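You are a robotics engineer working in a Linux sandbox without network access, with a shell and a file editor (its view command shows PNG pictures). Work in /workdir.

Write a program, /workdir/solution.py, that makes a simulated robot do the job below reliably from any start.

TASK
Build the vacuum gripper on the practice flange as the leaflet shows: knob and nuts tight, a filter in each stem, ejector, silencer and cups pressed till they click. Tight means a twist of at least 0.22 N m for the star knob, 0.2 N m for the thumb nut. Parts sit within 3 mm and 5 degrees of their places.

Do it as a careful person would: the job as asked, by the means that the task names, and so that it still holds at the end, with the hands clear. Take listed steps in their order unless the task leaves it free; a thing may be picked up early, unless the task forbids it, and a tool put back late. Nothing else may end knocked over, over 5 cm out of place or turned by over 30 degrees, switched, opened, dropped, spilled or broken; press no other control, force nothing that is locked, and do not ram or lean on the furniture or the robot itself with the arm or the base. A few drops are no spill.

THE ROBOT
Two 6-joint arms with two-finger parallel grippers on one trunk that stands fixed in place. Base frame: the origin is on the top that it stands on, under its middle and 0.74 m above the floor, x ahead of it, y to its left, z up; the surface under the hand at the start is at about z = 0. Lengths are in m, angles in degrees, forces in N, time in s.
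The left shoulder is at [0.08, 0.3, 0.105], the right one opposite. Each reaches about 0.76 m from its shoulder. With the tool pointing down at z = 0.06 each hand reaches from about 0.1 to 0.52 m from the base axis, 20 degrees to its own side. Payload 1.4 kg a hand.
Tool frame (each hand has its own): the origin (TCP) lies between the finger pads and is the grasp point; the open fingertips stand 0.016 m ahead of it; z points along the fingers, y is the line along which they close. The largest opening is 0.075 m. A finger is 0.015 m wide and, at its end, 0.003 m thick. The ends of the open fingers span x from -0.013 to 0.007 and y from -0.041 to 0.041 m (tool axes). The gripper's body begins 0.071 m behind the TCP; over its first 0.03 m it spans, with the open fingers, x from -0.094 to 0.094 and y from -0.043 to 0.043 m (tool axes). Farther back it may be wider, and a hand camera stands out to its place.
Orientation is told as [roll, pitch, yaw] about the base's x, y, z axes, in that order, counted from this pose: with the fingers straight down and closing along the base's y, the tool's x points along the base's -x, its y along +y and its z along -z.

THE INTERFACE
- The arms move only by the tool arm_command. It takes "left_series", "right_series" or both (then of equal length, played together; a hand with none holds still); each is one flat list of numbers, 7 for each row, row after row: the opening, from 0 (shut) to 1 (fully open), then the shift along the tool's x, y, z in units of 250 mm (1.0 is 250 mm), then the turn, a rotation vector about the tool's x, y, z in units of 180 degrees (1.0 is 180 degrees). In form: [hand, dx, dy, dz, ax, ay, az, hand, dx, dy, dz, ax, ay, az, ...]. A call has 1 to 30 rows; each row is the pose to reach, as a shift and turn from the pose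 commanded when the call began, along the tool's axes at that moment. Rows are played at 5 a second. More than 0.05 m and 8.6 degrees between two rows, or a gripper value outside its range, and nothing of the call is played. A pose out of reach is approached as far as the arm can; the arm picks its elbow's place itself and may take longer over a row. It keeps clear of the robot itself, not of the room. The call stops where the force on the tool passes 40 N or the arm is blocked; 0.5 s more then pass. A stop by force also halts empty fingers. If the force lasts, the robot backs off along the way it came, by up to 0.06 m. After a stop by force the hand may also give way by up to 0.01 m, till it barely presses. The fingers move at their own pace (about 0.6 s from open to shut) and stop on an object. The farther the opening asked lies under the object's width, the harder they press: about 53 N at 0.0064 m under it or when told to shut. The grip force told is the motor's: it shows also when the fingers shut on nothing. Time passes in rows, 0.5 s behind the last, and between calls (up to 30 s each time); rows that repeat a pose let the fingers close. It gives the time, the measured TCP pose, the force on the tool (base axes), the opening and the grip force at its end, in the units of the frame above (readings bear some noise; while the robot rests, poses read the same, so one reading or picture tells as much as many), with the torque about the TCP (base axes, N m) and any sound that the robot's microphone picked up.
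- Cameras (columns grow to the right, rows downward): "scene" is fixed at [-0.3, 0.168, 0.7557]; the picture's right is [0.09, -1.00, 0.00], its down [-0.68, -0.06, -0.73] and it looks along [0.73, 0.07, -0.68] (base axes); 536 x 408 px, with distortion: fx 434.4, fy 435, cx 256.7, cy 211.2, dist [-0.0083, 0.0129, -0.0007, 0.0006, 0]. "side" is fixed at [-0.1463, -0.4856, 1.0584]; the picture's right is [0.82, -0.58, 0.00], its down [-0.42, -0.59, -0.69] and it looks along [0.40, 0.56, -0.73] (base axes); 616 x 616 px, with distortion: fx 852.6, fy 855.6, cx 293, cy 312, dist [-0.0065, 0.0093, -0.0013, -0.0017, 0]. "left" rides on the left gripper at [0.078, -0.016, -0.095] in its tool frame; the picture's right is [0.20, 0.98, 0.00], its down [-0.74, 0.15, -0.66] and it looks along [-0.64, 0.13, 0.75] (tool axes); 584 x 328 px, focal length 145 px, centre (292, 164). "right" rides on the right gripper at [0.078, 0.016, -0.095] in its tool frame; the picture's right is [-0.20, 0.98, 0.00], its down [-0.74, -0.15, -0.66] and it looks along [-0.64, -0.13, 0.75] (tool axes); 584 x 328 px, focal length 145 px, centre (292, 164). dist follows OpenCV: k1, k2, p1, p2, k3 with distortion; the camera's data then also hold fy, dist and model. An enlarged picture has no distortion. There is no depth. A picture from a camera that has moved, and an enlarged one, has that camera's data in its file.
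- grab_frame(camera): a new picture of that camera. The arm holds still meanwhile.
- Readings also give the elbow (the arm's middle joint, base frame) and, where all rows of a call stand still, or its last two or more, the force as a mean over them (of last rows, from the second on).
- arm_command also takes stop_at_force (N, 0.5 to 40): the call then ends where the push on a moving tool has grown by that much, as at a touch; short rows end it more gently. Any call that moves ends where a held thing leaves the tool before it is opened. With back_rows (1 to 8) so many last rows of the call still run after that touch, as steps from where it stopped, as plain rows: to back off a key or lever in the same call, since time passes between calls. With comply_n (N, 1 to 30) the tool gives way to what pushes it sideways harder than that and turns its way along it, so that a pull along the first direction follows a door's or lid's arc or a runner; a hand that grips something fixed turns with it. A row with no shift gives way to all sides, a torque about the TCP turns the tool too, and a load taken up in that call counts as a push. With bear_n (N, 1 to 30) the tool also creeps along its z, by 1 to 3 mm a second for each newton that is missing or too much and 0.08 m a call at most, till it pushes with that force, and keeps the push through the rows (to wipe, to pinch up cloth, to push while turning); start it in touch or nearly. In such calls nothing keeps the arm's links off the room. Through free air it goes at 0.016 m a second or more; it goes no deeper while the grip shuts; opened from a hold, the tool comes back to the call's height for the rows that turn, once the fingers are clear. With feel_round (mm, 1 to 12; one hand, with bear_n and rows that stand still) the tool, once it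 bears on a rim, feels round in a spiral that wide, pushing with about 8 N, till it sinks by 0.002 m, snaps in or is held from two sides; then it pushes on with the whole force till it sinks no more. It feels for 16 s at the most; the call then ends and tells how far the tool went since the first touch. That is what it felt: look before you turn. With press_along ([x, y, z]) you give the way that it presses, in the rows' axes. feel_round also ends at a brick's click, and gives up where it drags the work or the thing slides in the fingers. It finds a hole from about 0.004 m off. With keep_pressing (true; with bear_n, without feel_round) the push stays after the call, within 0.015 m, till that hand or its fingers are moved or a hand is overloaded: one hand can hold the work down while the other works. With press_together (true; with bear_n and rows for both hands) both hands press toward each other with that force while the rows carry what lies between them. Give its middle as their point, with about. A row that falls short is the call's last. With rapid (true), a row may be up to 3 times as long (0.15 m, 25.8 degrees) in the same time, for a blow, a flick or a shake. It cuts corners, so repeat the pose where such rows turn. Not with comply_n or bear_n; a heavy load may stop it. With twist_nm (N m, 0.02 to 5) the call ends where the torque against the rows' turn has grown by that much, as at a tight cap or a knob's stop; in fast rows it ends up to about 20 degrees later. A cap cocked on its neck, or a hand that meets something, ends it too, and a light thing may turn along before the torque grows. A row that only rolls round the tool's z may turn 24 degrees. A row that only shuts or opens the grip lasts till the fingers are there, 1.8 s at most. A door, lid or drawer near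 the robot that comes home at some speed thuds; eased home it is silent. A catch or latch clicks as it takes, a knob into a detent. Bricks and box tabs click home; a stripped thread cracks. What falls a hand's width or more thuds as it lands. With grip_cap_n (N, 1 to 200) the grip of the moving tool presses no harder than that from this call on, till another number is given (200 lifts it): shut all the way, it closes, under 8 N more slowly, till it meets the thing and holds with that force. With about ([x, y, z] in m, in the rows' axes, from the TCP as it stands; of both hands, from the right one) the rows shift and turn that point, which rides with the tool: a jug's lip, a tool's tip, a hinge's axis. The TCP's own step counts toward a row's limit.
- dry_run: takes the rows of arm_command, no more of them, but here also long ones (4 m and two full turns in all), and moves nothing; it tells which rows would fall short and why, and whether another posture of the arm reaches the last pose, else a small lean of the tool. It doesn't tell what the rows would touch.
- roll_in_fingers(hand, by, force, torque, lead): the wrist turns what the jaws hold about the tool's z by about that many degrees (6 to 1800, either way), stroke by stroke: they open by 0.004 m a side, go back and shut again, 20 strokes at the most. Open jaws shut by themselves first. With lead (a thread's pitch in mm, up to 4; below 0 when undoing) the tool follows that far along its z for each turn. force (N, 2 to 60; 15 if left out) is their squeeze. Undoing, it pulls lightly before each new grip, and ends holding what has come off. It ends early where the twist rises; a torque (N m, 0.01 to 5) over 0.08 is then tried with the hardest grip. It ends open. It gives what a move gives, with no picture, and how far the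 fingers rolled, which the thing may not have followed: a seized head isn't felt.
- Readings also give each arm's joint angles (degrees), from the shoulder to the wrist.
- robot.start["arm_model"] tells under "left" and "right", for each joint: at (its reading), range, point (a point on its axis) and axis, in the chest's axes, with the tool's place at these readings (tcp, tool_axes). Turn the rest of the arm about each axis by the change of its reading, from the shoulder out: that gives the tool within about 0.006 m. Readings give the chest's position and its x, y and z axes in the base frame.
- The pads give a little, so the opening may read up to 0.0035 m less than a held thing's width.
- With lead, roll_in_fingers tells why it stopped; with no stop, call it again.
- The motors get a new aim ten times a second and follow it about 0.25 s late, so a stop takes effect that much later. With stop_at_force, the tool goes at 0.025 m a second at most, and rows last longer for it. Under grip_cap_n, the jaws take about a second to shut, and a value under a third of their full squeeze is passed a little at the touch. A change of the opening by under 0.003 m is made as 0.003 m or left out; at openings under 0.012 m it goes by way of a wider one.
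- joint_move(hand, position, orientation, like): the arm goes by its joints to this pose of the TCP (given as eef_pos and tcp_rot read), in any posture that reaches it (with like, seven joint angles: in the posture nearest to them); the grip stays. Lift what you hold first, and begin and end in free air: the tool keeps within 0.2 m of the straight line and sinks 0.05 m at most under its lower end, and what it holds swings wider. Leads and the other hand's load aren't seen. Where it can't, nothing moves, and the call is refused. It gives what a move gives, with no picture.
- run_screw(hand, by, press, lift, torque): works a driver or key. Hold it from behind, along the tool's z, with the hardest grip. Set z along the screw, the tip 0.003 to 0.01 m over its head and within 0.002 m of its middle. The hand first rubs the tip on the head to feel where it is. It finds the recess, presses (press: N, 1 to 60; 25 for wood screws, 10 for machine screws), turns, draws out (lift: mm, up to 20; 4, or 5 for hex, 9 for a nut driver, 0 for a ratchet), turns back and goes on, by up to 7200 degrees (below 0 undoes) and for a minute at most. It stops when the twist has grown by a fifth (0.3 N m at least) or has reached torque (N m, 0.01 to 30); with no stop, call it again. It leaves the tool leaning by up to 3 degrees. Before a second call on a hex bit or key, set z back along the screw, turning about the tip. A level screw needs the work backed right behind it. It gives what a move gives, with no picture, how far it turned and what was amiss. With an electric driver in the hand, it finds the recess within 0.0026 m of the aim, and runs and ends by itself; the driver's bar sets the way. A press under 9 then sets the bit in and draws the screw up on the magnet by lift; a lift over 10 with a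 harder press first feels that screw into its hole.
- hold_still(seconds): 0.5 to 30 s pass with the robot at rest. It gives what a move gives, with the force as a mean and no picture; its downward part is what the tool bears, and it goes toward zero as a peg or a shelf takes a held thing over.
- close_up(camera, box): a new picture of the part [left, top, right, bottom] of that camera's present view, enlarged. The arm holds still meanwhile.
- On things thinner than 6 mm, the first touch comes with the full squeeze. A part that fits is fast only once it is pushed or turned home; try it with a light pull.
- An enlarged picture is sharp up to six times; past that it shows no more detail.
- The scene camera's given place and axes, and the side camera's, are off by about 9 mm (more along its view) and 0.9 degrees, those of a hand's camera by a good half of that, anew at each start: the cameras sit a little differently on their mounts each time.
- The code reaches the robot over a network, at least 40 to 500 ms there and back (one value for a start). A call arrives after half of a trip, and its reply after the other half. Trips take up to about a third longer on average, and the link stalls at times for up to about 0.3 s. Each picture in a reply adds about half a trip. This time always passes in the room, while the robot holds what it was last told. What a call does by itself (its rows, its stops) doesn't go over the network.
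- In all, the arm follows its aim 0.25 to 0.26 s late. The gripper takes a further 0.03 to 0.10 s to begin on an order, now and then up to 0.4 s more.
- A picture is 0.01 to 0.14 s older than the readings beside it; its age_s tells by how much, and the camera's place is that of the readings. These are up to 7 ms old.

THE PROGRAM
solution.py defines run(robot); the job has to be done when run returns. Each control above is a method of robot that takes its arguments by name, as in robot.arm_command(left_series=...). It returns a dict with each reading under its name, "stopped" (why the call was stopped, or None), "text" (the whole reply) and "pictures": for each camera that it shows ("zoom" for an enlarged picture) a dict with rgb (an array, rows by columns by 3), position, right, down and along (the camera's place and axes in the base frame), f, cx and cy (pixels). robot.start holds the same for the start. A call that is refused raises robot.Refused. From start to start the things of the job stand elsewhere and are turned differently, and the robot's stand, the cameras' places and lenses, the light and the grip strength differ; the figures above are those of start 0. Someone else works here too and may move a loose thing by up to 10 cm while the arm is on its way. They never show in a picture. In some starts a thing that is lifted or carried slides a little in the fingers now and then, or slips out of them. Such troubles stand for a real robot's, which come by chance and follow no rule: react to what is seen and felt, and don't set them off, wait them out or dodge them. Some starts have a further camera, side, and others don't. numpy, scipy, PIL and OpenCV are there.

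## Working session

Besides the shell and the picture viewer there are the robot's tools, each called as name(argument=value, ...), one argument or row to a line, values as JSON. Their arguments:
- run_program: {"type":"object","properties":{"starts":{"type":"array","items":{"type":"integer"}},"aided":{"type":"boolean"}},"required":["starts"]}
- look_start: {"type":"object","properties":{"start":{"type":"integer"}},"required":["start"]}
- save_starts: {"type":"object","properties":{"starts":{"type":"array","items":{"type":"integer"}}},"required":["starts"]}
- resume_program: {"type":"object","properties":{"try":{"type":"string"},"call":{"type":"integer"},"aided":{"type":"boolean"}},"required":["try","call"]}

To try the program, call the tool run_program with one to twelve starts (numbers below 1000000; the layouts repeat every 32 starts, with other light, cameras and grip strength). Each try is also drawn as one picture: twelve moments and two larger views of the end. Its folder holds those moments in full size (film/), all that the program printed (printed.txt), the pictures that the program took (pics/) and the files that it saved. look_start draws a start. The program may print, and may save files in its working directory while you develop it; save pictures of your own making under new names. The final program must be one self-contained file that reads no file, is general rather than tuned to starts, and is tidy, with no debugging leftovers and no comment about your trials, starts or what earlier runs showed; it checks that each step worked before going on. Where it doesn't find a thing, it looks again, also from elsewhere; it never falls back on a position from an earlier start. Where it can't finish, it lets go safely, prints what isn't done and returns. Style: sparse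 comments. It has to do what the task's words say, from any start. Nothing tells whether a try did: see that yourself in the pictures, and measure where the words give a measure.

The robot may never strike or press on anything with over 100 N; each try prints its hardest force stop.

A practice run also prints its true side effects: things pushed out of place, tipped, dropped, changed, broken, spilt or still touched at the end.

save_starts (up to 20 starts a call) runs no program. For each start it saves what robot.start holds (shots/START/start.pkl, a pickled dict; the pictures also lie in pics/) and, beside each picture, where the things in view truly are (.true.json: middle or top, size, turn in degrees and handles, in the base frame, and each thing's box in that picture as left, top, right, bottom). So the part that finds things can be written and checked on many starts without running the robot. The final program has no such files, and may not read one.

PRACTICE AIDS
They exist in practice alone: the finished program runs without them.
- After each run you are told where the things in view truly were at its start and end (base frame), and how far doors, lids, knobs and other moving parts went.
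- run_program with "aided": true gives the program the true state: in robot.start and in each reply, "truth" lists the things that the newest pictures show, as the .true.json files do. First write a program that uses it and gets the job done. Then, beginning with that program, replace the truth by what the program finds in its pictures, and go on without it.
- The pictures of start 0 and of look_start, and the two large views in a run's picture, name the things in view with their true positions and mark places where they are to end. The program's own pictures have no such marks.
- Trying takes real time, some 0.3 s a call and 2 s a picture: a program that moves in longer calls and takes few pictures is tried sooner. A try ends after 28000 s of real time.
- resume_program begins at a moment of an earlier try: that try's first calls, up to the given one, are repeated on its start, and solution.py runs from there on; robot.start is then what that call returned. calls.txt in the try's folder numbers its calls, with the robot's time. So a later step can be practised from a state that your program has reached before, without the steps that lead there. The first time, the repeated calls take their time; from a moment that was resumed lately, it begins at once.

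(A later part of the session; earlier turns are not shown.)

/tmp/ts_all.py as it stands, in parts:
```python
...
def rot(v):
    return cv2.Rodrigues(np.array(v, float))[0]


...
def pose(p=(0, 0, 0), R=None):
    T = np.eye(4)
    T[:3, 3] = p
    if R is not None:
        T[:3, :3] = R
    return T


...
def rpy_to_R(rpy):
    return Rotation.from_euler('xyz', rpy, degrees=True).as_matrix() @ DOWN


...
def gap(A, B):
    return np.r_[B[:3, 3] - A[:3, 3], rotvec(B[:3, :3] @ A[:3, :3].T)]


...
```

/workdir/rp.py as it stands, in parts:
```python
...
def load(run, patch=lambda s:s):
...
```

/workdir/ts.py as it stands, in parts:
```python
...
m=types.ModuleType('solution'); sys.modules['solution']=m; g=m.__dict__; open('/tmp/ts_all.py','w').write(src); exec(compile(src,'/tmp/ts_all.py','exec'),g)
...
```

run_program(
  starts=[120,121,122,123,124,125,126,127,133,145,134,131],
)

```text
start 120: the program ran to its end; ended at 1747 s after 993 calls; force stops 0; side effects: none; picture: runs/057_start120/film.png
truly, at the start (base frame, m): gripper frame middle [0.592, 0.501, 0.02], turned -159.0 degrees; cup stem middle [0.456, 0.03, 0.029], turned -136.0 degrees; filter middle [0.422, 0.066, 0.016], turned -136.0 degrees; cup stem middle [0.422, -0.003, 0.029], turned -136.0 degrees; filter middle [0.387, 0.033, 0.016], turned -136.0 degrees; cup stem middle [0.387, -0.036, 0.029], turned -136.0 degrees; filter middle [0.353, 0.0, 0.016], turned -136.0 degrees; cup stem middle [0.353, -0.069, 0.029], turned -136.0 degrees; filter middle [0.318, -0.033, 0.016], turned -136.0 degrees; keeper plate middle [0.717, 0.4, 0.016], turned -29.0 degrees; keeper plate middle [0.78, 0.366, 0.016], turned -29.0 degrees; star knob middle [0.247, 0.31, 0.008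], turned -134.0 degrees; suction cup middle [0.455, 0.143, 0.018], turned -162.0 degrees; suction cup middle [0.363, 0.19, 0.018], turned -96.0 degrees; suction cup middle [0.305, 0.106, 0.018], turned -148.0 degrees; suction cup middle [0.231, 0.056, 0.018], turned -125.0 degrees
truly, at the end (base frame, m): gripper frame middle [0.487, 0.295, 0.062], turned -135.0 degrees; cup stem middle [0.46, 0.199, 0.073], turned -117.0 degrees; filter middle [0.46, 0.199, 0.098], turned -118.0 degrees; cup stem middle [0.513, 0.392, 0.073], turned -84.0 degrees; filter middle [0.513, 0.392, 0.098], turned -86.0 degrees; cup stem middle [0.584, 0.321, 0.073], turned -88.0 degrees; filter middle [0.39, 0.269, 0.098], turned -96.0 degrees; cup stem middle [0.39, 0.27, 0.073], turned -89.0 degrees; filter middle [0.585, 0.321, 0.098], turned -81.0 degrees; keeper plate middle [0.548, 0.357, 0.066], turned -135.0 degrees; keeper plate middle [0.425, 0.234, 0.066], turned -135.0 degrees; star knob middle [0.486, 0.295, 0.066], turned -132.0 degrees; suction cup middle [0.422, 0.149, 0.018], turned -162.0 degrees; suction cup middle [0.363, 0.19, 0.018], turned -96.0 degrees; suction cup middle [0.584, 0.321, 0.107], turned -105.0 degrees; suction cup middle [0.231, 0.056, 0.018], turned -125.0 degrees
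cup: the arm stopped (stopped in row 2 (left hand): the arm was blocked; the commanded pose is now the measured one)
cup: the arm stopped (stopped in row 2 (left hand): the arm was blocked; the commanded pose is now the measured one)
cup: the arm stopped (stopped in row 2 (left hand): the arm was blocked; the commanded pose is now the measured one)
cup: the arm stopped (stopped in row 2 (left hand): the arm was blocked; the commanded pose is now the measured one)
cup: the arm stopped (stopped in row 2 (left hand): the arm was blocked; the commanded pose is now the measured one)
cup: the arm stopped (stopped in row 2 (left hand): the arm was blocked; the commanded pose is now the measured one)
cup: the arm stopped (stopped in row 2 (left hand): the arm was blocked; the commanded pose is now the measured one)
cup: the arm stopped (stopped in row 2 (left hand): the arm was blocked; the commanded pose is now the measured one)
Giving up: the cup could not be fitted. Not fitted: cup, cup, cup, cup.
calls 993 real 1514 cpu 100

start 121: the program ran to its end; ended at 1661 s after 903 calls; force stops 0; side effects: none; picture: runs/057_start121/film.png
truly, at the start (base frame, m): gripper frame middle [0.505, 0.493, 0.02], turned -112.0 degrees; cup stem middle [0.406, 0.058, 0.029], turned -122.0 degrees; filter middle [0.363, 0.085, 0.016], turned -122.0 degrees; cup stem middle [0.38, 0.018, 0.029], turned -122.0 degrees; filter middle [0.338, 0.044, 0.016], turned -122.0 degrees; cup stem middle [0.355, -0.023, 0.029], turned -122.0 degrees; filter middle [0.312, 0.004, 0.016], turned -122.0 degrees; cup stem middle [0.329, -0.063, 0.029], turned -122.0 degrees; filter middle [0.287, -0.037, 0.016], turned -122.0 degrees; keeper plate middle [0.718,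 0.381, 0.016], turned -17.0 degrees; keeper plate middle [0.787, 0.36, 0.016], turned -17.0 degrees; star knob middle [0.298, 0.24, 0.008], turned -157.0 degrees; suction cup middle [0.316, 0.146, 0.018], turned -108.0 degrees; suction cup middle [0.255, 0.101, 0.018], turned -142.0 degrees; suction cup middle [0.18, 0.073, 0.018], turned -125.0 degrees; suction cup middle [0.076, 0.06, 0.018], turned -137.0 degrees
truly, at the end (base frame, m): gripper frame middle [0.451, 0.26, 0.062], turned -135.0 degrees; cup stem middle [0.425, 0.163, 0.073], turned -107.0 degrees; filter middle [0.355, 0.234, 0.098], turned -99.0 degrees; cup stem middle [0.478, 0.357, 0.073], turned -74.0 degrees; filter middle [0.478, 0.357, 0.098], turned -72.0 degrees; cup stem middle [0.548, 0.286, 0.073], turned -75.0 degrees; filter middle [0.548, 0.286, 0.098], turned -74.0 degrees; cup stem middle [0.355, 0.234, 0.073], turned -83.0 degrees; filter middle [0.425, 0.163, 0.098], turned -87.0 degrees; keeper plate middle [0.513, 0.321, 0.066], turned -135.0 degrees; keeper plate middle [0.39, 0.198, 0.066], turned -135.0 degrees; star knob middle [0.451, 0.26, 0.066], turned -94.0 degrees; suction cup middle [0.548, 0.286, 0.107], turned -77.0 degrees; suction cup middle [0.478, 0.357, 0.107], turned -89.0 degrees; suction cup middle [0.425, 0.163, 0.107], turned -83.0 degrees; suction cup middle [0.355, 0.234, 0.107], turned 0.0 degrees
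silencer: the arm stopped (stopped in row 4 (left hand): the held thing left the tool; the commanded pose is now the measured one)
The gripper is built.
calls 903 real 1435 cpu 108

start 122: the program ran to its end; ended at 1446 s after 878 calls; force stops 0; side effects: none; picture: runs/057_start122/film.png
truly, at the start (base frame, m): gripper frame middle [0.533, 0.511, 0.02], turned -147.0 degrees; cup stem middle [0.465, 0.072, 0.029], turned -127.0 degrees; filter middle [0.425, 0.102, 0.016], turned -127.0 degrees; cup stem middle [0.436, 0.034, 0.029], turned -127.0 degrees; filter middle [0.396, 0.063, 0.016], turned -127.0 degrees; cup stem middle [0.408, -0.005, 0.029], turned -127.0 degrees; filter middle [0.368, 0.025, 0.016], turned -127.0 degrees; cup stem middle [0.379, -0.043, 0.029], turned -127.0 degrees; filter middle [0.339, -0.013, 0.016], turned -127.0 degrees; keeper plate middle [0.698, 0.377, 0.016], turned -20.0 degrees; keeper plate middle [0.765, 0.352, 0.016], turned -20.0 degrees; star knob middle [0.29, 0.278, 0.008], turned -151.0 degrees; suction cup middle [0.477, 0.19, 0.018], turned -160.0 degrees; suction cup middle [0.357, 0.181, 0.018], turned -103.0 degrees; suction cup middle [0.206, 0.056, 0.018], turned -167.0 degrees; suction cup middle [0.129, 0.118, 0.018], turned -159.0 degrees
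truly, at the end (base frame, m): gripper frame middle [0.451, 0.26, 0.062], turned -135.0 degrees; cup stem middle [0.548, 0.285, 0.073], turned -99.0 degrees; filter middle [0.354, 0.234, 0.098], turned -81.0 degrees; cup stem middle [0.425, 0.163, 0.073], turned -112.0 degrees; filter middle [0.549, 0.285, 0.098], turned -93.0 degrees; cup stem middle [0.478, 0.356, 0.073], turned -78.0 degrees; filter middle [0.479, 0.356, 0.098], turned -77.0 degrees; cup stem middle [0.354, 0.234, 0.073], turned -92.0 degrees; filter middle [0.425, 0.163, 0.098], turned -99.0 degrees; keeper plate middle [0.513, 0.321, 0.066], turned -135.0 degrees; keeper plate middle [0.39, 0.198, 0.066], turned -135.0 degrees; star knob middle [0.451, 0.26, 0.066], turned -98.0 degrees; suction cup middle [0.548, 0.285, 0.107], turned -135.0 degrees; suction cup middle [0.478, 0.356, 0.107], turned -72.0 degrees; suction cup middle [0.425, 0.163, 0.107], turned -125.0 degrees; suction cup middle [0.354, 0.234, 0.107], turned -147.0 degrees
The gripper is built.
calls 878 real 1296 cpu 91

start 123: the program ran to its end; ended at 760 s after 379 calls; force stops 0; side effects: none; picture: runs/057_start123/film.png
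truly, at the start (base frame, m): gripper frame middle [0.516, 0.498, 0.02], turned -110.0 degrees; cup stem middle [0.41, 0.073, 0.029], turned -137.0 degrees; filter middle [0.375, 0.109, 0.016], turned -137.0 degrees; cup stem middle [0.375, 0.04, 0.029], turned -137.0 degrees; filter middle [0.34, 0.076, 0.016], turned -137.0 degrees; cup stem middle [0.34, 0.007, 0.029], turned -137.0 degrees; filter middle [0.305, 0.043, 0.016], turned -137.0 degrees; cup stem middle [0.305, -0.026, 0.029], turned -137.0 degrees; filter middle [0.27, 0.011, 0.016], turned -137.0 degrees; keeper plate middle [0.78, 0.349, 0.016], turned -41.0 degrees; keeper plate middle [0.834, 0.302, 0.016], turned -41.0 degrees; star knob middle [0.312, 0.222, 0.008], turned -125.0 degrees; suction cup middle [0.466, 0.125, 0.018], turned -105.0 degrees; suction cup middle [0.293, 0.146, 0.018], turned -147.0 degrees; suction cup middle [0.247, 0.094, 0.018], turned -146.0 degrees; suction cup middle [0.189, 0.051, 0.018], turned -119.0 degrees
truly, at the end (base frame, m): gripper frame middle [0.486, 0.295, 0.062], turned -135.0 degrees; cup stem middle [0.511, 0.392, 0.073], turned -93.0 degrees; filter middle [0.375, 0.109, 0.016], turned -137.0 degrees; cup stem middle [0.39, 0.269, 0.073], turned -103.0 degrees; filter middle [0.34, 0.076, 0.016], turned -137.0 degrees; cup stem middle [0.461, 0.199, 0.073], turned -104.0 degrees; filter middle [0.305, 0.044, 0.016], turned -137.0 degrees; cup stem middle [0.583, 0.322, 0.073], turned -81.0 degrees; filter middle [0.27, 0.011, 0.016], turned -137.0 degrees; keeper plate middle [0.547, 0.357, 0.066], turned -135.0 degrees; keeper plate middle [0.834, 0.302, 0.016], turned -41.0 degrees; star knob middle [0.486, 0.295, 0.066], turned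 -43.0 degrees; suction cup middle [0.466, 0.125, 0.018], turned -105.0 degrees; suction cup middle [0.293, 0.146, 0.018], turned -147.0 degrees; suction cup middle [0.247, 0.094, 0.018], turned -146.0 degrees; suction cup middle [0.189, 0.051, 0.018], turned -119.0 degrees
knob: the knob was not where it had been
keeper: no keeper can be brought to its place
keeper: no keeper can be brought to its place
keeper: no keeper can be brought to its place
keeper: no keeper can be brought to its place
keeper: no keeper can be brought to its place
keeper: no keeper can be brought to its place
keeper: no keeper can be brought to its place
keeper: no keeper can be brought to its place
Giving up: the keeper could not be fitted. Not fitted: keeper, nut, nut, silencer, ejector, filter, filter, filter, filter, cup, cup, cup, cup.
calls 379 real 723 cpu 177

start 124: the program ran to its end; ended at 1386 s after 864 calls; force stops 0; side effects: none; picture: runs/057_start124/film.png
truly, at the start (base frame, m): gripper frame middle [0.501, 0.474, 0.02], turned -120.0 degrees; cup stem middle [0.482, 0.116, 0.029], turned -143.0 degrees; filter middle [0.452, 0.156, 0.016], turned -143.0 degrees; cup stem middle [0.444, 0.087, 0.029], turned -143.0 degrees; filter middle [0.414, 0.127, 0.016], turned -143.0 degrees; cup stem middle [0.406, 0.058, 0.029], turned -143.0 degrees; filter middle [0.376, 0.098, 0.016], turned -143.0 degrees; cup stem middle [0.368, 0.029, 0.029], turned -143.0 degrees; filter middle [0.338, 0.068, 0.016], turned -143.0 degrees; keeper plate middle [0.691, 0.479, 0.016], turned -46.0 degrees; keeper plate middle [0.741, 0.427, 0.016], turned -46.0 degrees; star knob middle [0.35, 0.238, 0.008], turned -124.0 degrees; suction cup middle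 [0.295, 0.172, 0.018], turned -112.0 degrees; suction cup middle [0.253, 0.114, 0.018], turned -137.0 degrees; suction cup middle [0.24, -0.017, 0.018], turned -116.0 degrees; suction cup middle [0.146, 0.036, 0.018], turned -155.0 degrees
truly, at the end (base frame, m): gripper frame middle [0.451, 0.26, 0.062], turned -135.0 degrees; cup stem middle [0.478, 0.357, 0.073], turned -111.0 degrees; filter middle [0.479, 0.357, 0.098], turned -115.0 degrees; cup stem middle [0.354, 0.234, 0.073], turned -126.0 degrees; filter middle [0.355, 0.234, 0.098], turned 155.0 degrees; cup stem middle [0.425, 0.163, 0.073], turned -128.0 degrees; filter middle [0.549, 0.285, 0.098], turned -111.0 degrees; cup stem middle [0.549, 0.286, 0.073], turned -104.0 degrees; filter middle [0.425, 0.164, 0.098], turned -124.0 degrees; keeper plate middle [0.39, 0.198, 0.066], turned -135.0 degrees; keeper plate middle [0.514, 0.321, 0.066], turned -135.0 degrees; star knob middle [0.451, 0.26, 0.066], turned -73.0 degrees; suction cup middle [0.549, 0.286, 0.107], turned -84.0 degrees; suction cup middle [0.478, 0.357, 0.107], turned -85.0 degrees; suction cup middle [0.354, 0.234, 0.107], turned -77.0 degrees; suction cup middle [0.425, 0.163, 0.107], turned -103.0 degrees
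cup: the cup was not where it had been
The gripper is built.
calls 864 real 1303 cpu 111

start 125: the program ran to its end; ended at 1597 s after 906 calls; force stops 0; side effects: none; picture: runs/057_start125/film.png
truly, at the start (base frame, m): gripper frame middle [0.543, 0.462, 0.02], turned -160.0 degrees; cup stem middle [0.454, 0.022, 0.029], turned -142.0 degrees; filter middle [0.423, 0.062, 0.016], turned -142.0 degrees; cup stem middle [0.416, -0.007, 0.029], turned -142.0 degrees; filter middle [0.385, 0.032, 0.016], turned -142.0 degrees; cup stem middle [0.378, -0.037, 0.029], turned -142.0 degrees; filter middle [0.347, 0.002, 0.016], turned -142.0 degrees; cup stem middle [0.34, -0.067, 0.029], turned -142.0 degrees; filter middle [0.309, -0.027, 0.016], turned -142.0 degrees; keeper plate middle [0.663, 0.348, 0.016], turned -23.0 degrees; keeper plate middle [0.729, 0.32, 0.016], turned -23.0 degrees; star knob middle [0.244, 0.278, 0.008], turned -116.0 degrees; suction cup middle [0.345, 0.194, 0.018], turned -145.0 degrees; suction cup middle [0.326, 0.114, 0.018], turned -114.0 degrees; suction cup middle [0.149, 0.122, 0.018], turned -106.0 degrees; suction cup middle [0.202, 0.018, 0.018], turned -164.0 degrees
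truly, at the end (base frame, m): gripper frame middle [0.451, 0.26, 0.062], turned -135.0 degrees; cup stem middle [0.477, 0.356, 0.073], turned -98.0 degrees; filter middle [0.548, 0.285, 0.098], turned -110.0 degrees; cup stem middle [0.355, 0.234, 0.073], turned -117.0 degrees; filter middle [0.355, 0.234, 0.098], turned -115.0 degrees; cup stem middle [0.548, 0.286, 0.073], turned -97.0 degrees; filter middle [0.478, 0.356, 0.098], turned -89.0 degrees; cup stem middle [0.425, 0.163, 0.073], turned -110.0 degrees; filter middle [0.425, 0.163, 0.098], turned -110.0 degrees; keeper plate middle [0.389, 0.198, 0.066], turned -135.0 degrees; keeper plate middle [0.512, 0.321, 0.066], turned -135.0 degrees; star knob middle [0.451, 0.26, 0.066], turned -90.0 degrees; suction cup middle [0.548, 0.286, 0.107], turned -127.0 degrees; suction cup middle [0.425, 0.163, 0.107], turned -99.0 degrees; suction cup middle [0.355, 0.234, 0.107], turned -6.0 degrees; suction cup middle [0.477, 0.356, 0.107], turned -96.0 degrees
frame: the keeper was not where it had been
frame: the keeper was not where it had been
The gripper is built.
calls 906 real 1396 cpu 94

start 126: the program ran to its end; ended at 1550 s after 866 calls; force stops 0; side effects: none; picture: runs/057_start126/film.png
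truly, at the start (base frame, m): gripper frame middle [0.535, 0.511, 0.02], turned -115.0 degrees; cup stem middle [0.453, 0.037, 0.029], turned -145.0 degrees; filter middle [0.424, 0.078, 0.016], turned -145.0 degrees; cup stem middle [0.413, 0.009, 0.029], turned -145.0 degrees; filter middle [0.385, 0.05, 0.016], turned -145.0 degrees; cup stem middle [0.374, -0.018, 0.029], turned -145.0 degrees; filter middle [0.345, 0.023, 0.016], turned -145.0 degrees; cup stem middle [0.335, -0.046, 0.029], turned -145.0 degrees; filter middle [0.306, -0.005, 0.016], turned -145.0 degrees; keeper plate middle [0.768, 0.479, 0.016], turned -56.0 degrees; keeper plate middle [0.809, 0.42, 0.016], turned -56.0 degrees; star knob middle [0.403, 0.313, 0.008], turned -152.0 degrees; suction cup middle [0.386, 0.196, 0.018], turned -111.0 degrees; suction cup middle [0.303, 0.162, 0.018], turned -96.0 degrees; suction cup middle [0.235, 0.103, 0.018], turned -164.0 degrees; suction cup middle [0.182, -0.009, 0.018], turned -152.0 degrees
truly, at the end (base frame, m): gripper frame middle [0.486, 0.295, 0.062], turned -135.0 degrees; cup stem middle [0.512, 0.392, 0.073], turned -99.0 degrees; filter middle [0.562, 0.204, 0.006], turned -117.0 degrees; cup stem middle [0.583, 0.321, 0.073], turned -103.0 degrees; filter middle [0.583, 0.321, 0.098], turned -104.0 degrees; cup stem middle [0.461, 0.198, 0.073], turned -116.0 degrees; filter middle [0.461, 0.197, 0.098], turned -116.0 degrees; cup stem middle [0.39, 0.268, 0.073], turned -100.0 degrees; filter middle [0.513, 0.392, 0.098], turned -97.0 degrees; keeper plate middle [0.548, 0.356, 0.066], turned -135.0 degrees; keeper plate middle [0.425, 0.233, 0.066], turned -135.0 degrees; star knob middle [0.486, 0.295, 0.066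], turned -61.0 degrees; suction cup middle [0.386, 0.196, 0.018], turned -111.0 degrees; suction cup middle [0.303, 0.162, 0.018], turned -96.0 degrees; suction cup middle [0.235, 0.103, 0.018], turned -164.0 degrees; suction cup middle [0.182, -0.009, 0.018], turned -152.0 degrees
filter: a pose lies out of reach
filter: the filter was not where it had been
filter: no filter can be brought to its place
filter: no filter can be brought to its place
filter: no filter can be brought to its place
filter: no filter can be brought to its place
filter: no filter can be brought to its place
filter: no filter can be brought to its place
filter: no filter can be brought to its place
filter: no filter can be brought to its place
Giving up: the filter could not be fitted. Not fitted: filter, cup, cup, cup, cup.
calls 866 real 1482 cpu 237

start 127: the program ran to its end; ended at 1629 s after 913 calls; force stops 0; side effects: none; picture: runs/057_start127/film.png
truly, at the start (base frame, m): gripper frame middle [0.432, 0.474, 0.02], turned -116.0 degrees; cup stem middle [0.417, 0.069, 0.029], turned -138.0 degrees; filter middle [0.383, 0.106, 0.016], turned -138.0 degrees; cup stem middle [0.381, 0.037, 0.029], turned -138.0 degrees; filter middle [0.348, 0.074, 0.016], turned -138.0 degrees; cup stem middle [0.346, 0.005, 0.029], turned -138.0 degrees; filter middle [0.312, 0.042, 0.016], turned -138.0 degrees; cup stem middle [0.31, -0.027, 0.029], turned -138.0 degrees; filter middle [0.277, 0.01, 0.016], turned -138.0 degrees; keeper plate middle [0.69, 0.418, 0.016], turned -78.0 degrees; keeper plate middle [0.705, 0.348, 0.016], turned -78.0 degrees; star knob middle [0.297, 0.325, 0.008], turned -170.0 degrees; suction cup middle [0.33, 0.258, 0.018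], turned -102.0 degrees; suction cup middle [0.23, 0.188, 0.018], turned -120.0 degrees; suction cup middle [0.183, 0.079, 0.018], turned -145.0 degrees; suction cup middle [0.097, 0.004, 0.018], turned -129.0 degrees
truly, at the end (base frame, m): gripper frame middle [0.451, 0.259, 0.062], turned -135.0 degrees; cup stem middle [0.354, 0.234, 0.073], turned -118.0 degrees; cup stem middle [0.548, 0.284, 0.073], turned -101.0 degrees; filter middle [0.425, 0.162, 0.098], turned -120.0 degrees; cup stem middle [0.424, 0.162, 0.073], turned -114.0 degrees; filter middle [0.355, 0.233, 0.098], turned -105.0 degrees; cup stem middle [0.477, 0.355, 0.073], turned -77.0 degrees; filter middle [0.548, 0.285, 0.098], turned -85.0 degrees; keeper plate middle [0.512, 0.32, 0.066], turned -135.0 degrees; keeper plate middle [0.39, 0.198, 0.066], turned -135.0 degrees; star knob middle [0.451, 0.26, 0.066], turned -127.0 degrees; suction cup middle [0.548, 0.284, 0.107], turned -96.0 degrees; suction cup middle [0.424, 0.162, 0.107], turned -136.0 degrees; suction cup middle [0.477, 0.355, 0.107], turned -75.0 degrees; suction cup middle [0.354, 0.234, 0.107], turned -50.0 degrees; thumb nut middle [0.513, 0.32, 0.078], turned -169.0 degrees
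cup: the cup was not where it had been
The gripper is built.
calls 913 real 1430 cpu 100

start 133: the program ran to its end; ended at 1392 s after 830 calls; force stops 0; side effects: none; picture: runs/057_start133/film.png
truly, at the start (base frame, m): gripper frame middle [0.236, 0.434, 0.02], turned -84.0 degrees; cup stem middle [0.459, -0.042, 0.029], turned -91.0 degrees; filter middle [0.409, -0.041, 0.016], turned -91.0 degrees; cup stem middle [0.458, -0.09, 0.029], turned -91.0 degrees; filter middle [0.408, -0.088, 0.016], turned -91.0 degrees; cup stem middle [0.457, -0.138, 0.029], turned -91.0 degrees; filter middle [0.407, -0.136, 0.016], turned -91.0 degrees; cup stem middle [0.455, -0.186, 0.029], turned -91.0 degrees; filter middle [0.405, -0.184, 0.016], turned -91.0 degrees; keeper plate middle [0.363, 0.485, 0.016], turned -6.0 degrees; keeper plate middle [0.435, 0.478, 0.016], turned -6.0 degrees; star knob middle [0.193, 0.05, 0.008], turned -60.0 degrees; suction cup middle [0.17, -0.024, 0.018], turned -64.0 degrees; suction cup middle [0.21, -0.096, 0.018], turned -94.0 degrees; suction cup middle [0.196, -0.177, 0.018], turned -75.0 degrees; suction cup middle [0.29, -0.259, 0.018], turned -59.0 degrees
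truly, at the end (base frame, m): gripper frame middle [0.285, 0.152, 0.062], turned -90.0 degrees; cup stem middle [0.336, 0.065, 0.073], turned -91.0 degrees; cup stem middle [0.236, 0.065, 0.073], turned -100.0 degrees; filter middle [0.236, 0.064, 0.098], turned -96.0 degrees; cup stem middle [0.336, 0.239, 0.073], turned -56.0 degrees; filter middle [0.336, 0.239, 0.098], turned -52.0 degrees; cup stem middle [0.236, 0.239, 0.073], turned -105.0 degrees; filter middle [0.236, 0.238, 0.098], turned -25.0 degrees; keeper plate middle [0.285, 0.065, 0.066], turned -90.0 degrees; keeper plate middle [0.286, 0.239, 0.066], turned -90.0 degrees; star knob middle [0.285, 0.152, 0.066], turned 109.0 degrees; suction cup middle [0.236, 0.065, 0.107], turned -41.0 degrees; suction cup middle [0.335, 0.065, 0.107], turned -65.0 degrees; suction cup middle [0.336, 0.239, 0.107], turned -13.0 degrees; suction cup middle [0.236, 0.239, 0.107], turned 21.0 degrees; thumb nut middle [0.286, 0.239, 0.078], turned 32.0 degrees
The gripper is built.
calls 830 real 1245 cpu 74

start 145: the program ran to its end; ended at 1828 s after 824 calls; force stops 0; side effects: none; picture: runs/057_start145/film.png
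truly, at the start (base frame, m): gripper frame middle [0.524, 0.526, 0.02], turned -119.0 degrees; cup stem middle [0.459, 0.086, 0.029], turned -134.0 degrees; filter middle [0.423, 0.121, 0.016], turned -134.0 degrees; cup stem middle [0.426, 0.052, 0.029], turned -134.0 degrees; filter middle [0.39, 0.086, 0.016], turned -134.0 degrees; cup stem middle [0.393, 0.017, 0.029], turned -134.0 degrees; filter middle [0.357, 0.052, 0.016], turned -134.0 degrees; cup stem middle [0.36, -0.018, 0.029], turned -134.0 degrees; filter middle [0.324, 0.017, 0.016], turned -134.0 degrees; keeper plate middle [0.695, 0.389, 0.016], turned -78.0 degrees; keeper plate middle [0.71, 0.319, 0.016], turned -78.0 degrees; star knob middle [0.304, 0.22, 0.008], turned -113.0 degrees; suction cup middle [0.367, 0.188, 0.018], turned -101.0 degrees; suction cup middle [0.32, 0.13, 0.018], turned -120.0 degrees; suction cup middle [0.239, 0.101, 0.018], turned -153.0 degrees; suction cup middle [0.15, -0.05, 0.018], turned -168.0 degrees
truly, at the end (base frame, m): gripper frame middle [0.451, 0.26, 0.062], turned -135.0 degrees; cup stem middle [0.549, 0.286, 0.073], turned -107.0 degrees; filter middle [0.355, 0.234, 0.098], turned -61.0 degrees; cup stem middle [0.426, 0.163, 0.073], turned -120.0 degrees; filter middle [0.426, 0.163, 0.098], turned -121.0 degrees; cup stem middle [0.478, 0.356, 0.073], turned -86.0 degrees; filter middle [0.478, 0.357, 0.098], turned -87.0 degrees; cup stem middle [0.355, 0.234, 0.073], turned -99.0 degrees; filter middle [0.549, 0.286, 0.098], turned -87.0 degrees; keeper plate middle [0.39, 0.198, 0.066], turned -135.0 degrees; keeper plate middle [0.514, 0.321, 0.066], turned -135.0 degrees; star knob middle [0.451, 0.26, 0.066], turned -67.0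 degrees; suction cup middle [0.478, 0.356, 0.107], turned -70.0 degrees; suction cup middle [0.355, 0.234, 0.107], turned -99.0 degrees; suction cup middle [0.549, 0.286, 0.107], turned -106.0 degrees; suction cup middle [0.425, 0.163, 0.107], turned -112.0 degrees
The gripper is built.
calls 824 real 1489 cpu 79

start 134: the program ran to its end; ended at 1452 s after 772 calls; force stops 0; side effects: none; picture: runs/057_start134/film.png
truly, at the start (base frame, m): gripper frame middle [0.2, 0.018, 0.02], turned -79.0 degrees; cup stem middle [0.455, -0.388, 0.029], turned -89.0 degrees; filter middle [0.405, -0.389, 0.016], turned -89.0 degrees; cup stem middle [0.456, -0.436, 0.029], turned -89.0 degrees; filter middle [0.406, -0.437, 0.016], turned -89.0 degrees; cup stem middle [0.457, -0.484, 0.029], turned -89.0 degrees; filter middle [0.407, -0.485, 0.016], turned -89.0 degrees; cup stem middle [0.459, -0.532, 0.029], turned -89.0 degrees; filter middle [0.409, -0.533, 0.016], turned -89.0 degrees; keeper plate middle [0.365, 0.067, 0.016], turned -18.0 degrees; keeper plate middle [0.433, 0.045, 0.016], turned -18.0 degrees; star knob middle [0.17, -0.324, 0.008], turned -127.0 degrees; suction cup middle [0.294, -0.428, 0.018], turned -82.0 degrees; suction cup middle [0.194, -0.431, 0.018], turned -69.0 degrees; suction cup middle [0.329, -0.545, 0.018], turned -66.0 degrees; suction cup middle [0.381, -0.665, 0.018], turned -129.0 degrees
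truly, at the end (base frame, m): gripper frame middle [0.285, -0.248, 0.062], turned -90.0 degrees; cup stem middle [0.336, -0.335, 0.073], turned -84.0 degrees; filter middle [0.236, -0.336, 0.098], turned -116.0 degrees; cup stem middle [0.336, -0.161, 0.073], turned -44.0 degrees; filter middle [0.236, -0.161, 0.098], turned -27.0 degrees; cup stem middle [0.236, -0.161, 0.073], turned -25.0 degrees; filter middle [0.336, -0.16, 0.098], turned -31.0 degrees; cup stem middle [0.236, -0.335, 0.073], turned -101.0 degrees; filter middle [0.336, -0.335, 0.098], turned -63.0 degrees; keeper plate middle [0.286, -0.16, 0.066], turned -90.0 degrees; keeper plate middle [0.286, -0.335, 0.066], turned -90.0 degrees; star knob middle [0.285, -0.248, 0.066], turned 37.0 degrees; suction cup middle [0.236, -0.161, 0.107], turned -29.0 degrees; suction cup middle [0.236, -0.335, 0.107], turned -19.0 degrees; suction cup middle [0.336, -0.335, 0.107], turned -30.0 degrees; suction cup middle [0.336, -0.161, 0.107], turned -52.0 degrees
The gripper is built.
calls 772 real 1276 cpu 81

start 131: the program ran to its end; ended at 1271 s after 785 calls; force stops 0; side effects: none; picture: runs/057_start131/film.png
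truly, at the start (base frame, m): gripper frame middle [0.253, 0.376, 0.02], turned -99.0 degrees; cup stem middle [0.399, -0.014, 0.029], turned -95.0 degrees; filter middle [0.349, -0.01, 0.016], turned -95.0 degrees; cup stem middle [0.395, -0.062, 0.029], turned -95.0 degrees; filter middle [0.345, -0.058, 0.016], turned -95.0 degrees; cup stem middle [0.391, -0.11, 0.029], turned -95.0 degrees; filter middle [0.341, -0.105, 0.016], turned -95.0 degrees; cup stem middle [0.387, -0.157, 0.029], turned -95.0 degrees; filter middle [0.337, -0.153, 0.016], turned -95.0 degrees; keeper plate middle [0.381, 0.499, 0.016], turned -5.0 degrees; keeper plate middle [0.453, 0.492, 0.016], turned -5.0 degrees; star knob middle [0.172, 0.107, 0.008], turned -68.0 degrees; suction cup middle [0.202, -0.012, 0.018], turned -90.0 degrees; suction cup middle [0.261, -0.099, 0.018], turned -90.0 degrees; suction cup middle [0.191, -0.161, 0.018], turned -71.0 degrees; suction cup middle [0.173, -0.231, 0.018], turned -100.0 degrees
truly, at the end (base frame, m): gripper frame middle [0.285, 0.152, 0.062], turned -90.0 degrees; cup stem middle [0.334, 0.065, 0.073], turned -93.0 degrees; filter middle [0.336, 0.239, 0.098], turned -75.0 degrees; cup stem middle [0.235, 0.065, 0.073], turned -101.0 degrees; filter middle [0.335, 0.064, 0.098], turned -84.0 degrees; cup stem middle [0.336, 0.239, 0.073], turned -56.0 degrees; cup stem middle [0.236, 0.239, 0.073], turned -30.0 degrees; filter middle [0.236, 0.239, 0.098], turned -41.0 degrees; keeper plate middle [0.284, 0.065, 0.066], turned -90.0 degrees; keeper plate middle [0.286, 0.239, 0.066], turned -90.0 degrees; star knob middle [0.285, 0.152, 0.066], turned -8.0 degrees; suction cup middle [0.334, 0.065, 0.107], turned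 -64.0 degrees; suction cup middle [0.336, 0.239, 0.107], turned -39.0 degrees; suction cup middle [0.235, 0.065, 0.107], turned -49.0 degrees; suction cup middle [0.235, 0.239, 0.107], turned 2.0 degrees; thumb nut middle [0.285, 0.239, 0.078], turned -9.0 degrees
The gripper is built.
calls 785 real 1185 cpu 82
```

```bash
cd /workdir; grep -v "candidate\|guess\|patch\|loosened\|slid" runs/057_start120/notes.txt | awk '/===== cup/{f=1} f' | cut -c1-190 | head -48
```

```text
[846 1510] ===== cup 16 real 1301 cpu 93
[846 1510] chose left cup [304.3 105.3   0.1] [ 0.  -0.1  0. ] cost 0.53 tilt 37 stroke 0
[846 1510] route [(0, 1), (1, 7)] cost 8 worst 0.00
[848 1514]    look left flan84/99 fram78/51 cup86/203 cup98/205 cup100/205 tray100/152 cup99/115 keep33/39 x2 4 
[850 1516]    look left cup77/157 cup91/72 cup95/213 tray89/79 x2 7 
[853 1523] take cup [0.77 0.44 0.27] [-0.1 -0.4  0. ]
[854 1525] took cup 0.0356 [10.7  0.  26.3] [-154.9  -28.   135.1]
[857 1528]    look left fram47/17 cup96/202 cup97/89 cup55/117 tray87/63 keep88/17 x2 4 
[857 1528] lifted [10.8 -1.3 26.2] [-153.9  -28.3  135. ] [-0.1 -0.3 -0.8]
[857 1528] route [(0, 1), (1, 7)] cost 11 worst 0.00
[859 1532]    look left cup57/119 stem83/60 filt89/37 x2 4 
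[862 1538]    look left cup77/144 stem88/52 filt61/13 x2 1 
[865 1544]    look left cup78/151 stem87/54 x2 2 
[867 1550]   at [ 1.1  0.3 24.2] [  0.   -0.2 176.2] [ 0.3 -0.7  0.1]
[868 1553]   at [-0.7 -0.  10.4] [ -0.1   0.1 176.2] [ 0.9 -0.9  0.9]
[869 1554]   at [-1.5  0.6  0.3] [ -0.5  -0.5 176.2] [0.5 0.  2.8]
[872 1558] press 19 [ 0.3  0.  18.7] 0.0389 []
[873 1560] press 21.5 [ 0.   0.6 19.8] 0.0389 []
[874 1561] HEARD snap stopped in row 2 (left hand): the arm was blocked; the commanded pose is now the measured one
[874 1561] TROUBLE the arm stopped (stopped in row 2 (left hand): the arm was blocked; the commanded pose is now the measured one)
[877 1565] regrip [-5.6  4.5 27.6] [180.   37.  141.4]
[877 1565] route [(0, 7)] cost 2 worst 0.31
[879 1566]    look left fram95/21 cup99/206 nut96/133 stem66/36 stem92/14 filt81/16 sile100/17 keep75/93 x2 4 
[882 1571]    look left cup98/206 nut89/68 stem100/16 keep82/35 x2 5 
[885 1578] take cup [ 0.23  1.96 -0.95] [2.  0.1 0.7]
[886 1580] took cup 0.0394 [10.8 -0.  26.5] [-155.   -27.9  135.1]
[888 1584] press 19 [ 0.  -0.5 18. ] 0.0389 []
[889 1585] press 21.5 [-0.3  0.2 22.1] 0.0389 []
[890 1586] press 24 [ 1.3  0.5 23.9] 0.0389 []
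[891 1588] STOP None stopped in row 2 (left hand): the arm was blocked; the commanded pose is now the measured one
[891 1588] TROUBLE the arm stopped (stopped in row 2 (left hand): the arm was blocked; the commanded pose is now the measured one)
[894 1591] regrip [-5.6  4.5 27.6] [-180.    37.   141.4]
[894 1591] route [(0, 7)] cost 2 worst 0.30
[896 1593]    look left fram95/21 cup99/207 nut97/128 stem67/37 stem92/14 filt80/15 sile100/19 keep73/91 x2 3 
[899 1597]    look left cup98/206 nut88/68 stem93/16 keep86/37 x2 6 
[902 1605] take cup [ 1.45 -0.02  1.99] [-0.2  0.5 -0.5]
[903 1607] took cup 0.0394 [10.1  0.  26.3] [-155.   -27.9  135.1]
[905 1610] press 19 [-2.2  0.6 20.9] 0.0389 []
[906 1611] press 21.5 [-0.1 -0.6 23.2] 0.0389 []
[907 1612] STOP None stopped in row 2 (left hand): the arm was blocked; the commanded pose is now the measured one
[907 1612] TROUBLE the arm stopped (stopped in row 2 (left hand): the arm was blocked; the commanded pose is now the measured one)
[910 1616] regrip [-5.6  4.5 27.6] [180.   37.  141.4]
[910 1616] route [(0, 7)] cost 2 worst 0.33
[912 1617]    look left fram95/20 cup99/208 nut96/127 stem78/37 stem93/16 filt80/15 sile94/18 keep72/90 x2 3 
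[915 1622]    look left cup97/207 nut91/68 stem93/16 keep77/35 x2 2 
[918 1630] take cup [ 0.33 -0.46  0.85] [ 1.5 -0.4  0.5]
[919 1632] took cup 0.0394 [ 9.   0.  25.2] [-155.1  -27.9  135.2]
[921 1635] press 19 [ 0.9  0.2 21.4] 0.0389 []
```

```bash
cd /workdir; cat src/room.py
```

```text
# ---------------------------------------------------------------- room for the arm

def balls(a, b, radius, n):
    return np.linspace([*a, radius], [*b, radius], n)


def placed(T, local):
    return np.column_stack([apply(T, local[:, :3]), local[:, 3]])


def lowest(spheres):
    return (spheres[:, 2] - spheres[:, 3]).min()


def apart(a, b):
    return (np.linalg.norm(a[:, None, :3] - b[:, :3], axis=2) - a[:, 3:] - b[:, 3]).min()


def rims(spheres, eye, margin):
    """For each ball, points round its outline as seen from the eye."""
    sight = spheres[:, :3] - eye
    a = np.cross(sight, [0.1, 0.2, 1])
    b = np.cross(sight, a)
    turn = np.linspace(0, 2 * math.pi, 12, endpoint=False)[:, None, None]
    ring = np.cos(turn) * a / np.linalg.norm(a, axis=1)[:, None] + np.sin(turn) * b / np.linalg.norm(b, axis=1)[:, None]
    return np.moveaxis(spheres[:, :3] + ring * (spheres[:, 3:] + margin), 0, 1)


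def finger_balls():
    z, x0, x1, y0, y1 = np.array(FINGER, float).T
    out = []
    for at in (11.5, 5, -2, -10, -18, -28, -38, -52):
        a, b, inner, outer = (np.interp(at, z, side) for side in (x0, x1, y0, y1))
        r = (outer - inner) / 2
        out.append(balls((a + r, inner + r, at), (b - r, inner + r, at), r, math.ceil((b - a) / (r + 5))))
    return np.vstack(out) * MM


FINGER_BALLS = finger_balls()
PALM_BALLS = np.vstack([balls((x, -32, -76), (x, 32, -76), 18, 4) for x in (-6, -31, -57, -82)]
                       + [balls((-44, 0, -105), (-44, 0, -150), 34, 3), [(-85, 0, -102, 22)]]) * MM
MAST = np.vstack([balls((0, 0, 0.01), (0, 0, 0.06), 0.052, 3), balls((-0.01, 0, 0.11), (-0.16, 0, 0.54), 0.028, 16),
                  [(-0.15, 0, 0.6, 0.04), (-0.11, 0, 0.66, 0.11)]])
WRIST_MOTOR = np.array([-0.06, 0, 0.06])


def body_balls(hand):
    """The hand behind its fingers, and its camera, as balls (x, y, z, radius) in the tool frame."""
    camera = camera_place(hand)
    return np.vstack([PALM_BALLS, balls((-0.015, 0, -0.135), camera, 0.01, 7), [*camera, 0.019]])


def sole_balls(hand):
    """What meets the table first when the hand leans: the palm's corners, the fingers' heels and the camera."""
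    corners = [(x, s * y, z, 0) for s in (-1, 1) for x, y, z in ((-94, 43, -71), (8, 43, -71), (-91, 23, -51))]
    return np.vstack([np.array(corners) * MM, [*camera_place(hand), 0.0145]])


def link_balls(hand, q):
    """Balls for the column and upper arm, and for the forearm and wrist."""
    base, shoulder, elbow, wrist, cross, _ = chain(hand, q)[0]
    crook = elbow + rz(q[0]) @ ry(q[1] + q[2]) @ [-0.06, 0, 0]
    motor = wrist + rz(q[0]) @ ry(q[1:4].sum()) @ WRIST_MOTOR
    heel, aside = base * [1, 1, 0.3], np.array([0, 0.06, 0])
    return (np.vstack([balls(heel - aside, heel + aside, 0.048, 2), balls(heel, base, 0.048, 3), balls(shoulder, elbow, 0.038, 7)]),
            np.vstack([balls(elbow, crook, 0.052, 2), balls(crook, wrist, 0.036, 6), balls(wrist, cross, 0.044, 3), [[*motor, 0.05]]]))


SAFE_LOW = np.maximum(LOW, np.radians([-180, -180, 32, -180, -180, -180]))
LIFTS = np.radians([6, 12, 20, 30])
TUCKED = np.radians([[5, 85, 80, 0], [-22, 75, 85, 0]])


class Room:
    """What an arm has to keep clear of, as boxes with rounded edges. A strain is 0 with room to spare and 1 at a touch."""

    def __init__(self, arm, bodies):
        self.arm = arm
        solids = [(b.T, s) for b in list(bodies) + arm.cell.furniture() for s in b.shape.solids]
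        spheres = np.vstack([MAST] + [a.balls() for a in arm.cell.arms if a.parked and a is not arm])
        self.centres = np.vstack([[apply(T, s.centre) for T, s in solids], spheres[:, :3]])
        self.axes = np.array([T[:3, :3] for T, _ in solids] + [np.eye(3)] * len(spheres))
        self.sizes = np.array([[*(s.half - s.corner), (s.z1 - s.z0) / 2, s.corner, 0] for _, s in solids]
                              + [[0, 0, 0, 0, r + 0.012] for r in spheres[:, 3]])
        self.body, self.sole, self.things = body_balls(arm.hand), sole_balls(arm.hand), slice(len(solids))

    def gaps(self, spheres, among=slice(None)):
        """From each box (rows) to each ball (columns)."""
        sizes = self.sizes[among]
        d = np.abs((spheres[:, :3] - self.centres[among, None]) @ self.axes[among]) - sizes[:, None, :3]
        x, y, z = d[..., 0], d[..., 1], d[..., 2]
        flat = np.hypot(np.maximum(x, 0), np.maximum(y, 0)) + np.minimum(np.maximum(x, y), 0) - sizes[:, 3:4]
        return np.hypot(np.maximum(flat, 0), np.maximum(z, 0)) + np.minimum(np.maximum(flat, z), 0) - sizes[:, 4:] - spheres[:, 3]

    def clearance(self, points, among=slice(None)):
        return self.gaps(np.column_stack([points, np.zeros(len(points))]), among).min(0)

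    def crowding(self, q, T, width, margins, load=None):
        """The strain of the arm and what it carries, given the margins wanted for the fingers and for the rest."""
        finger = FINGER_BALLS + [0, width / 2, 0, 0]
        tips = np.vstack([finger, finger * [1, -1, 1, 1]] + ([] if load is None else [load]))
        hand = placed(T, np.vstack([tips, self.body]))
        margin = np.where(np.arange(len(hand)) < len(tips), *margins)
        upper, fore = link_balls(self.arm.hand, q)
        coarse = self.gaps(np.vstack([placed(T, np.array([[-0.02, 0, -0.05, 0.17]])), upper[-5:], fore]))
        gaps = self.gaps(hand, coarse[:, 0] < 0).min(0, initial=1.0)
        level = lowest(placed(T, self.sole) if load is None else hand) / margins[1]
        own = min(apart(hand[len(tips):], upper) - 0.017, apart(hand[:len(tips)], upper[2:]) - 0.01) / 0.022
        return 1 - min(1.0, (gaps / margin).min(), level, coarse[:, 1:].min() / 0.035, own)

    def strain(self, T, width, rises=(0.0,), limit=math.inf):
        """The strain of a working pose and of those above it, with the joints' limits and the errors of a stretched elbow."""
        worst = 0.0
        for rise in rises:
            U = raised(T, rise)
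            q = self.arm.tool.joints_for(U)
            slack = -1.0 if q is None else min(3 * (q - SAFE_LOW)[2], (q - LOW).min() * 3, (HIGH - q).min() * 4) / 0.6
            if slack < 0 or any(np.abs(q - refused).max() < 0.08 for refused in self.arm.refused):
                return math.inf
            unsure = q[2] < 0.75 and (abs(self.arm.tool.true_joints(q) - q)[2] - 0.22) / 0.08
            worst = max(worst, 1 - slack, 0.25 - 0.57 * (q - SAFE_LOW)[2], unsure, self.crowding(q, U, width, (0.008, 0.018)))
            if worst > limit:
                break
        return worst

    def route(self, goal):
        """Joint vectors that lead to the goal with room to spare: straight, or by way of raised ones."""
        arm = self.arm
        load = np.zeros((0, 4))
        if arm.held:
            points = apply(arm.held.local, arm.held.shape.points[::1 + len(arm.held.shape.points) // 80])
            load = np.column_stack([points, np.zeros(len(points))])
        width = arm.width if arm.held else max(arm.width, arm.grip * OPENING)
        outs, ins = ([q] + [q - [0, a, 0, 0, 0, 0] for a in LIFTS] + [np.r_[q[0], tuck, q[5]] for tuck in TUCKED] for q in (arm.aim, goal))
        stations, known = outs + ins, {}
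        tips = [forward(arm.hand, q) for q in stations]

        def length(a, b):
            d = gap(tips[a], tips[b])
            return max(np.linalg.norm(d[:3]) / 0.04, np.linalg.norm(d[3:]) / 0.135)

        def strains(a, b):
            if (a, b) not in known:
                n = math.ceil(1.6 * length(a, b)) + 1
                path = np.linspace(stations[a], stations[b], n + 1)[1:n + (b != len(outs))]
                known[a, b] = [self.crowding(q, arm.tool.model(q), width, (0.03, 0.035), load) for q in path]
            return known[a, b]

        def legs(i, j):
            stops = list(dict.fromkeys([0, i, len(outs) + j, len(outs)]))
            return list(zip(stops, stops[1:]))

        best = (math.inf, None, None)
        ways = [legs(i, j) for i in range(len(outs)) for j in range(len(ins))]
        for rows, way in sorted((sum(length(*leg) + 1 for leg in way), way) for way in ways):
            if rows > best[0]:
                break
            met = np.array([0.0] + [s for leg in way for s in strains(*leg)])
            best = min(best, (rows + 40 * (met ** 4).sum() + 300 * (met > 0.9).sum(), met.max(), way))
        note('route', best[2], 'cost %.0f worst %.2f' % best[:2])
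        if best[1] > max(1, self.crowding(arm.aim, arm.tool.model(arm.aim), width, (0.03, 0.035), load)):
            raise Trouble('there is no free way')
        return [stations[b] for _, b in best[2] for _ in range(2)]
```

```bash
cd /workdir; python3 - <<'E'
import pickle,numpy as np
np.set_printoptions(precision=1,suppress=True,linewidth=200)
for n,nm,a,r in pickle.load(open('runs/057_start120/log.pkl','rb')):
    if n in (869,870,871,872,873,874,875,888,889,890,891,905,906,907):
        print(n,len(a['left_series'])//7,np.array(r['left_eef_pos'])*1e3,np.array(r['left_tcp_rot']),np.array(r['left_joint angles']),r['left_wrist_force'],r['stopped'])
E
grep "^874\|^891" runs/057_start120/texts.txt | cut -c1-700; grep -h "press \|HEARD\|=====" runs/05[67]_start*/notes.txt | grep -B1 HEARD | grep -v "^--" | head -0; for r in runs/05[267]_start*; do grep "press " $r/notes.txt | grep snap | awk '{printf "%s ", $4}'; echo; done | tr '\n' ' ' | tr ' ' '\n' | sort -n | uniq -c
```

```text
869 6 [578.8 319.5 116. ] [  0.8 -36.    2.8] [-1.8 32.5  0.  69.4 42.2 91.4  0.8] [0.5, 0.0, 2.8] None
870 2 [579.  320.5 115.5] [  0.8 -36.    2.8] [-1.9 32.5  0.  69.3 42.2 91.3  0.8] [-1.2, 0.6, 1.4] None
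871 1 [579.  320.3 115.7] [  0.8 -36.    2.9] [-1.9 32.5  0.  69.3 42.2 91.3  0.8] [-1.1, -2.3, 1.0] None
872 6 [574.3 319.9 110. ] [  0.3 -34.7   3.3] [-2.  32.6  0.  70.  42.7 91.   1.1] [0.3, 0.0, 18.7] None
873 2 [573.4 319.8 108.1] [  0.2 -34.3   3.4] [-2.  32.7  0.  70.1 42.9 91.   1.2] [0.0, 0.6, 19.8] None
874 2 [578.7 319.4 114.4] [  0.3 -35.9   3.2] [-1.9 32.5  0.  69.6 42.  91.1  1.1] [1.9, -1.2, 2.6] stopped in row 2 (left hand): the arm was blocked; the commanded pose is now the measured one
875 2 [578.5 319.5 114.3] [  0.4 -35.8   3.2] [-1.9 32.5  0.  69.6 42.1 91.2  1.1] [2.2, -0.8, 2.2] None
888 6 [575.  319.2 108.9] [  1.5 -33.3   2.2] [-1.6 34.1  0.  67.4 45.2 91.9  0.5] [0.0, -0.5, 18.0] None
889 2 [574.1 318.1 107.9] [  1.6 -33.    2. ] [-1.4 34.2  0.  67.2 45.5 92.   0.5] [-0.3, 0.2, 22.1] None
890 2 [573.5 317.9 105.4] [  1.5 -32.8   2.1] [-1.4 34.3  0.  67.6 45.3 91.9  0.6] [1.3, 0.5, 23.9] None
891 2 [579.5 319.5 114.4] [  1.7 -35.    2.1] [-1.5 33.7  0.  67.4 44.  92.   0.5] [0.0, -1.1, 3.9] stopped in row 2 (left hand): the arm was blocked; the commanded pose is now the measured one
905 6 [573.8 317.2 107.7] [  1.5 -33.    2.1] [-1.4 34.1  0.  67.4 45.5 91.8  0.6] [-2.2, 0.6, 20.9] None
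906 2 [573.1 318.7 107.1] [  1.3 -32.9   2.3] [-1.6 34.1  0.  67.6 45.4 91.7  0.6] [-0.1, -0.6, 23.2] None
907 2 [578.7 318.8 114.3] [  1.5 -34.7   2.2] [-1.5 33.7  0.  67.3 44.3 91.9  0.5] [-0.5, -0.3, 2.7] stopped in row 2 (left hand): the arm was blocked; the commanded pose is now the measured one
874 1561.0 arm_command {} stopped in row 2 (left hand): the arm was blocked; the commanded pose is now the measured one heard: snap | stops so far: 1 | stopped in row 2 (left hand): the arm was blocked; the commanded pose is now the measured one
891 1587.5 arm_command {} stopped in row 2 (left hand): the arm was blocked; the commanded pose is now the measured one stops so far: 2 | stopped in row 2 (left hand): the arm was blocked; the commanded pose is now the measured one
     36 
      4 19
     30 21.5
    116 24
     36 26.5
      5 29
```

```bash
cd /workdir; cat > /tmp/pg.py <<'E'
import sys,glob,os,re
sys.argv=['ts.py','057_start120','none']; exec(open('/workdir/ts.py').read())
rows=[]
for r in sorted(glob.glob('/workdir/runs/05[67]_start*')):
    notes=open(r+'/notes.txt').read()
    P={int(m[1]):float(m[2]) for m in re.finditer(r'\[(\d+) \d+\] press ([\d.]+)',notes)}
    log=pickle.load(open(r+'/log.pkl','rb'))
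    cmd={}
    for n,nm,a,x in log:
        if nm not in('arm_command',): continue
        h='left' if 'left_series' in a else 'right'
        M=pose(x[h+'_eef_pos'],rpy_to_R(x[h+'_tcp_rot']))
        s=np.array(a[h+'_series']).reshape(-1,7)[-1]
        if h not in cmd: cmd[h]=M; continue
        C=cmd[h]@pose(s[1:4]*0.25,rot(s[4:]*math.pi))
        blocked=x['stopped'] and 'blocked' in x['stopped']
        if n in P or blocked:
            ref=prev if blocked else M
            d=gap(ref,C); rows.append((np.linalg.norm(d[:3])*1e3,np.degrees(np.linalg.norm(d[3:])),bool(blocked),P.get(n),r[-8:],n))
        cmd[h]=M if x['stopped'] else C; prev=M
    
rows.sort(key=lambda r:-r[0])
for x in rows[:26]: print('%.1f %.1f'%x[:2],*x[2:])
rows.sort(key=lambda r:-r[1]); print()
for x in rows[:14]: print('%.1f %.1f'%x[:2],*x[2:])
E
python3 /tmp/pg.py
```

```text
146.0 30.1 True None start120 891
142.9 29.1 True None start120 956
142.6 29.4 True None start120 989
140.5 28.5 True None start120 874
137.4 28.2 False 24.0 start119 860
133.6 27.1 True None start120 923
133.5 26.9 True None start120 907
133.4 26.9 True None start120 939
132.7 26.8 True None start120 972
132.5 27.1 False 24.0 start120 890
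129.5 26.1 False 24.0 start120 955
129.2 26.4 False 24.0 start120 988
127.5 25.9 False 24.0 start117 752
126.3 25.3 False 21.5 start120 873
125.7 27.1 False 24.0 start118 759
124.2 25.0 False 21.5 start119 859
122.9 27.5 False 26.5 start112 801
121.1 24.3 False 21.5 start120 889
119.9 24.1 False 21.5 start120 922
119.9 24.0 False 21.5 start120 906
119.7 24.0 False 21.5 start120 938
119.5 23.8 False 21.5 start120 987
119.5 23.8 False 21.5 start120 954
119.1 23.9 False 21.5 start120 971
118.5 25.7 False 24.0 start145 725
117.8 24.7 False 24.0 start108 801

146.0 30.1 True None start120 891
142.6 29.4 True None start120 989
142.9 29.1 True None start120 956
140.5 28.5 True None start120 874
137.4 28.2 False 24.0 start119 860
122.9 27.5 False 26.5 start112 801
125.7 27.1 False 24.0 start118 759
133.6 27.1 True None start120 923
132.5 27.1 False 24.0 start120 890
133.4 26.9 True None start120 939
133.5 26.9 True None start120 907
132.7 26.8 True None start120 972
129.2 26.4 False 24.0 start120 988
129.5 26.1 False 24.0 start120 955
```

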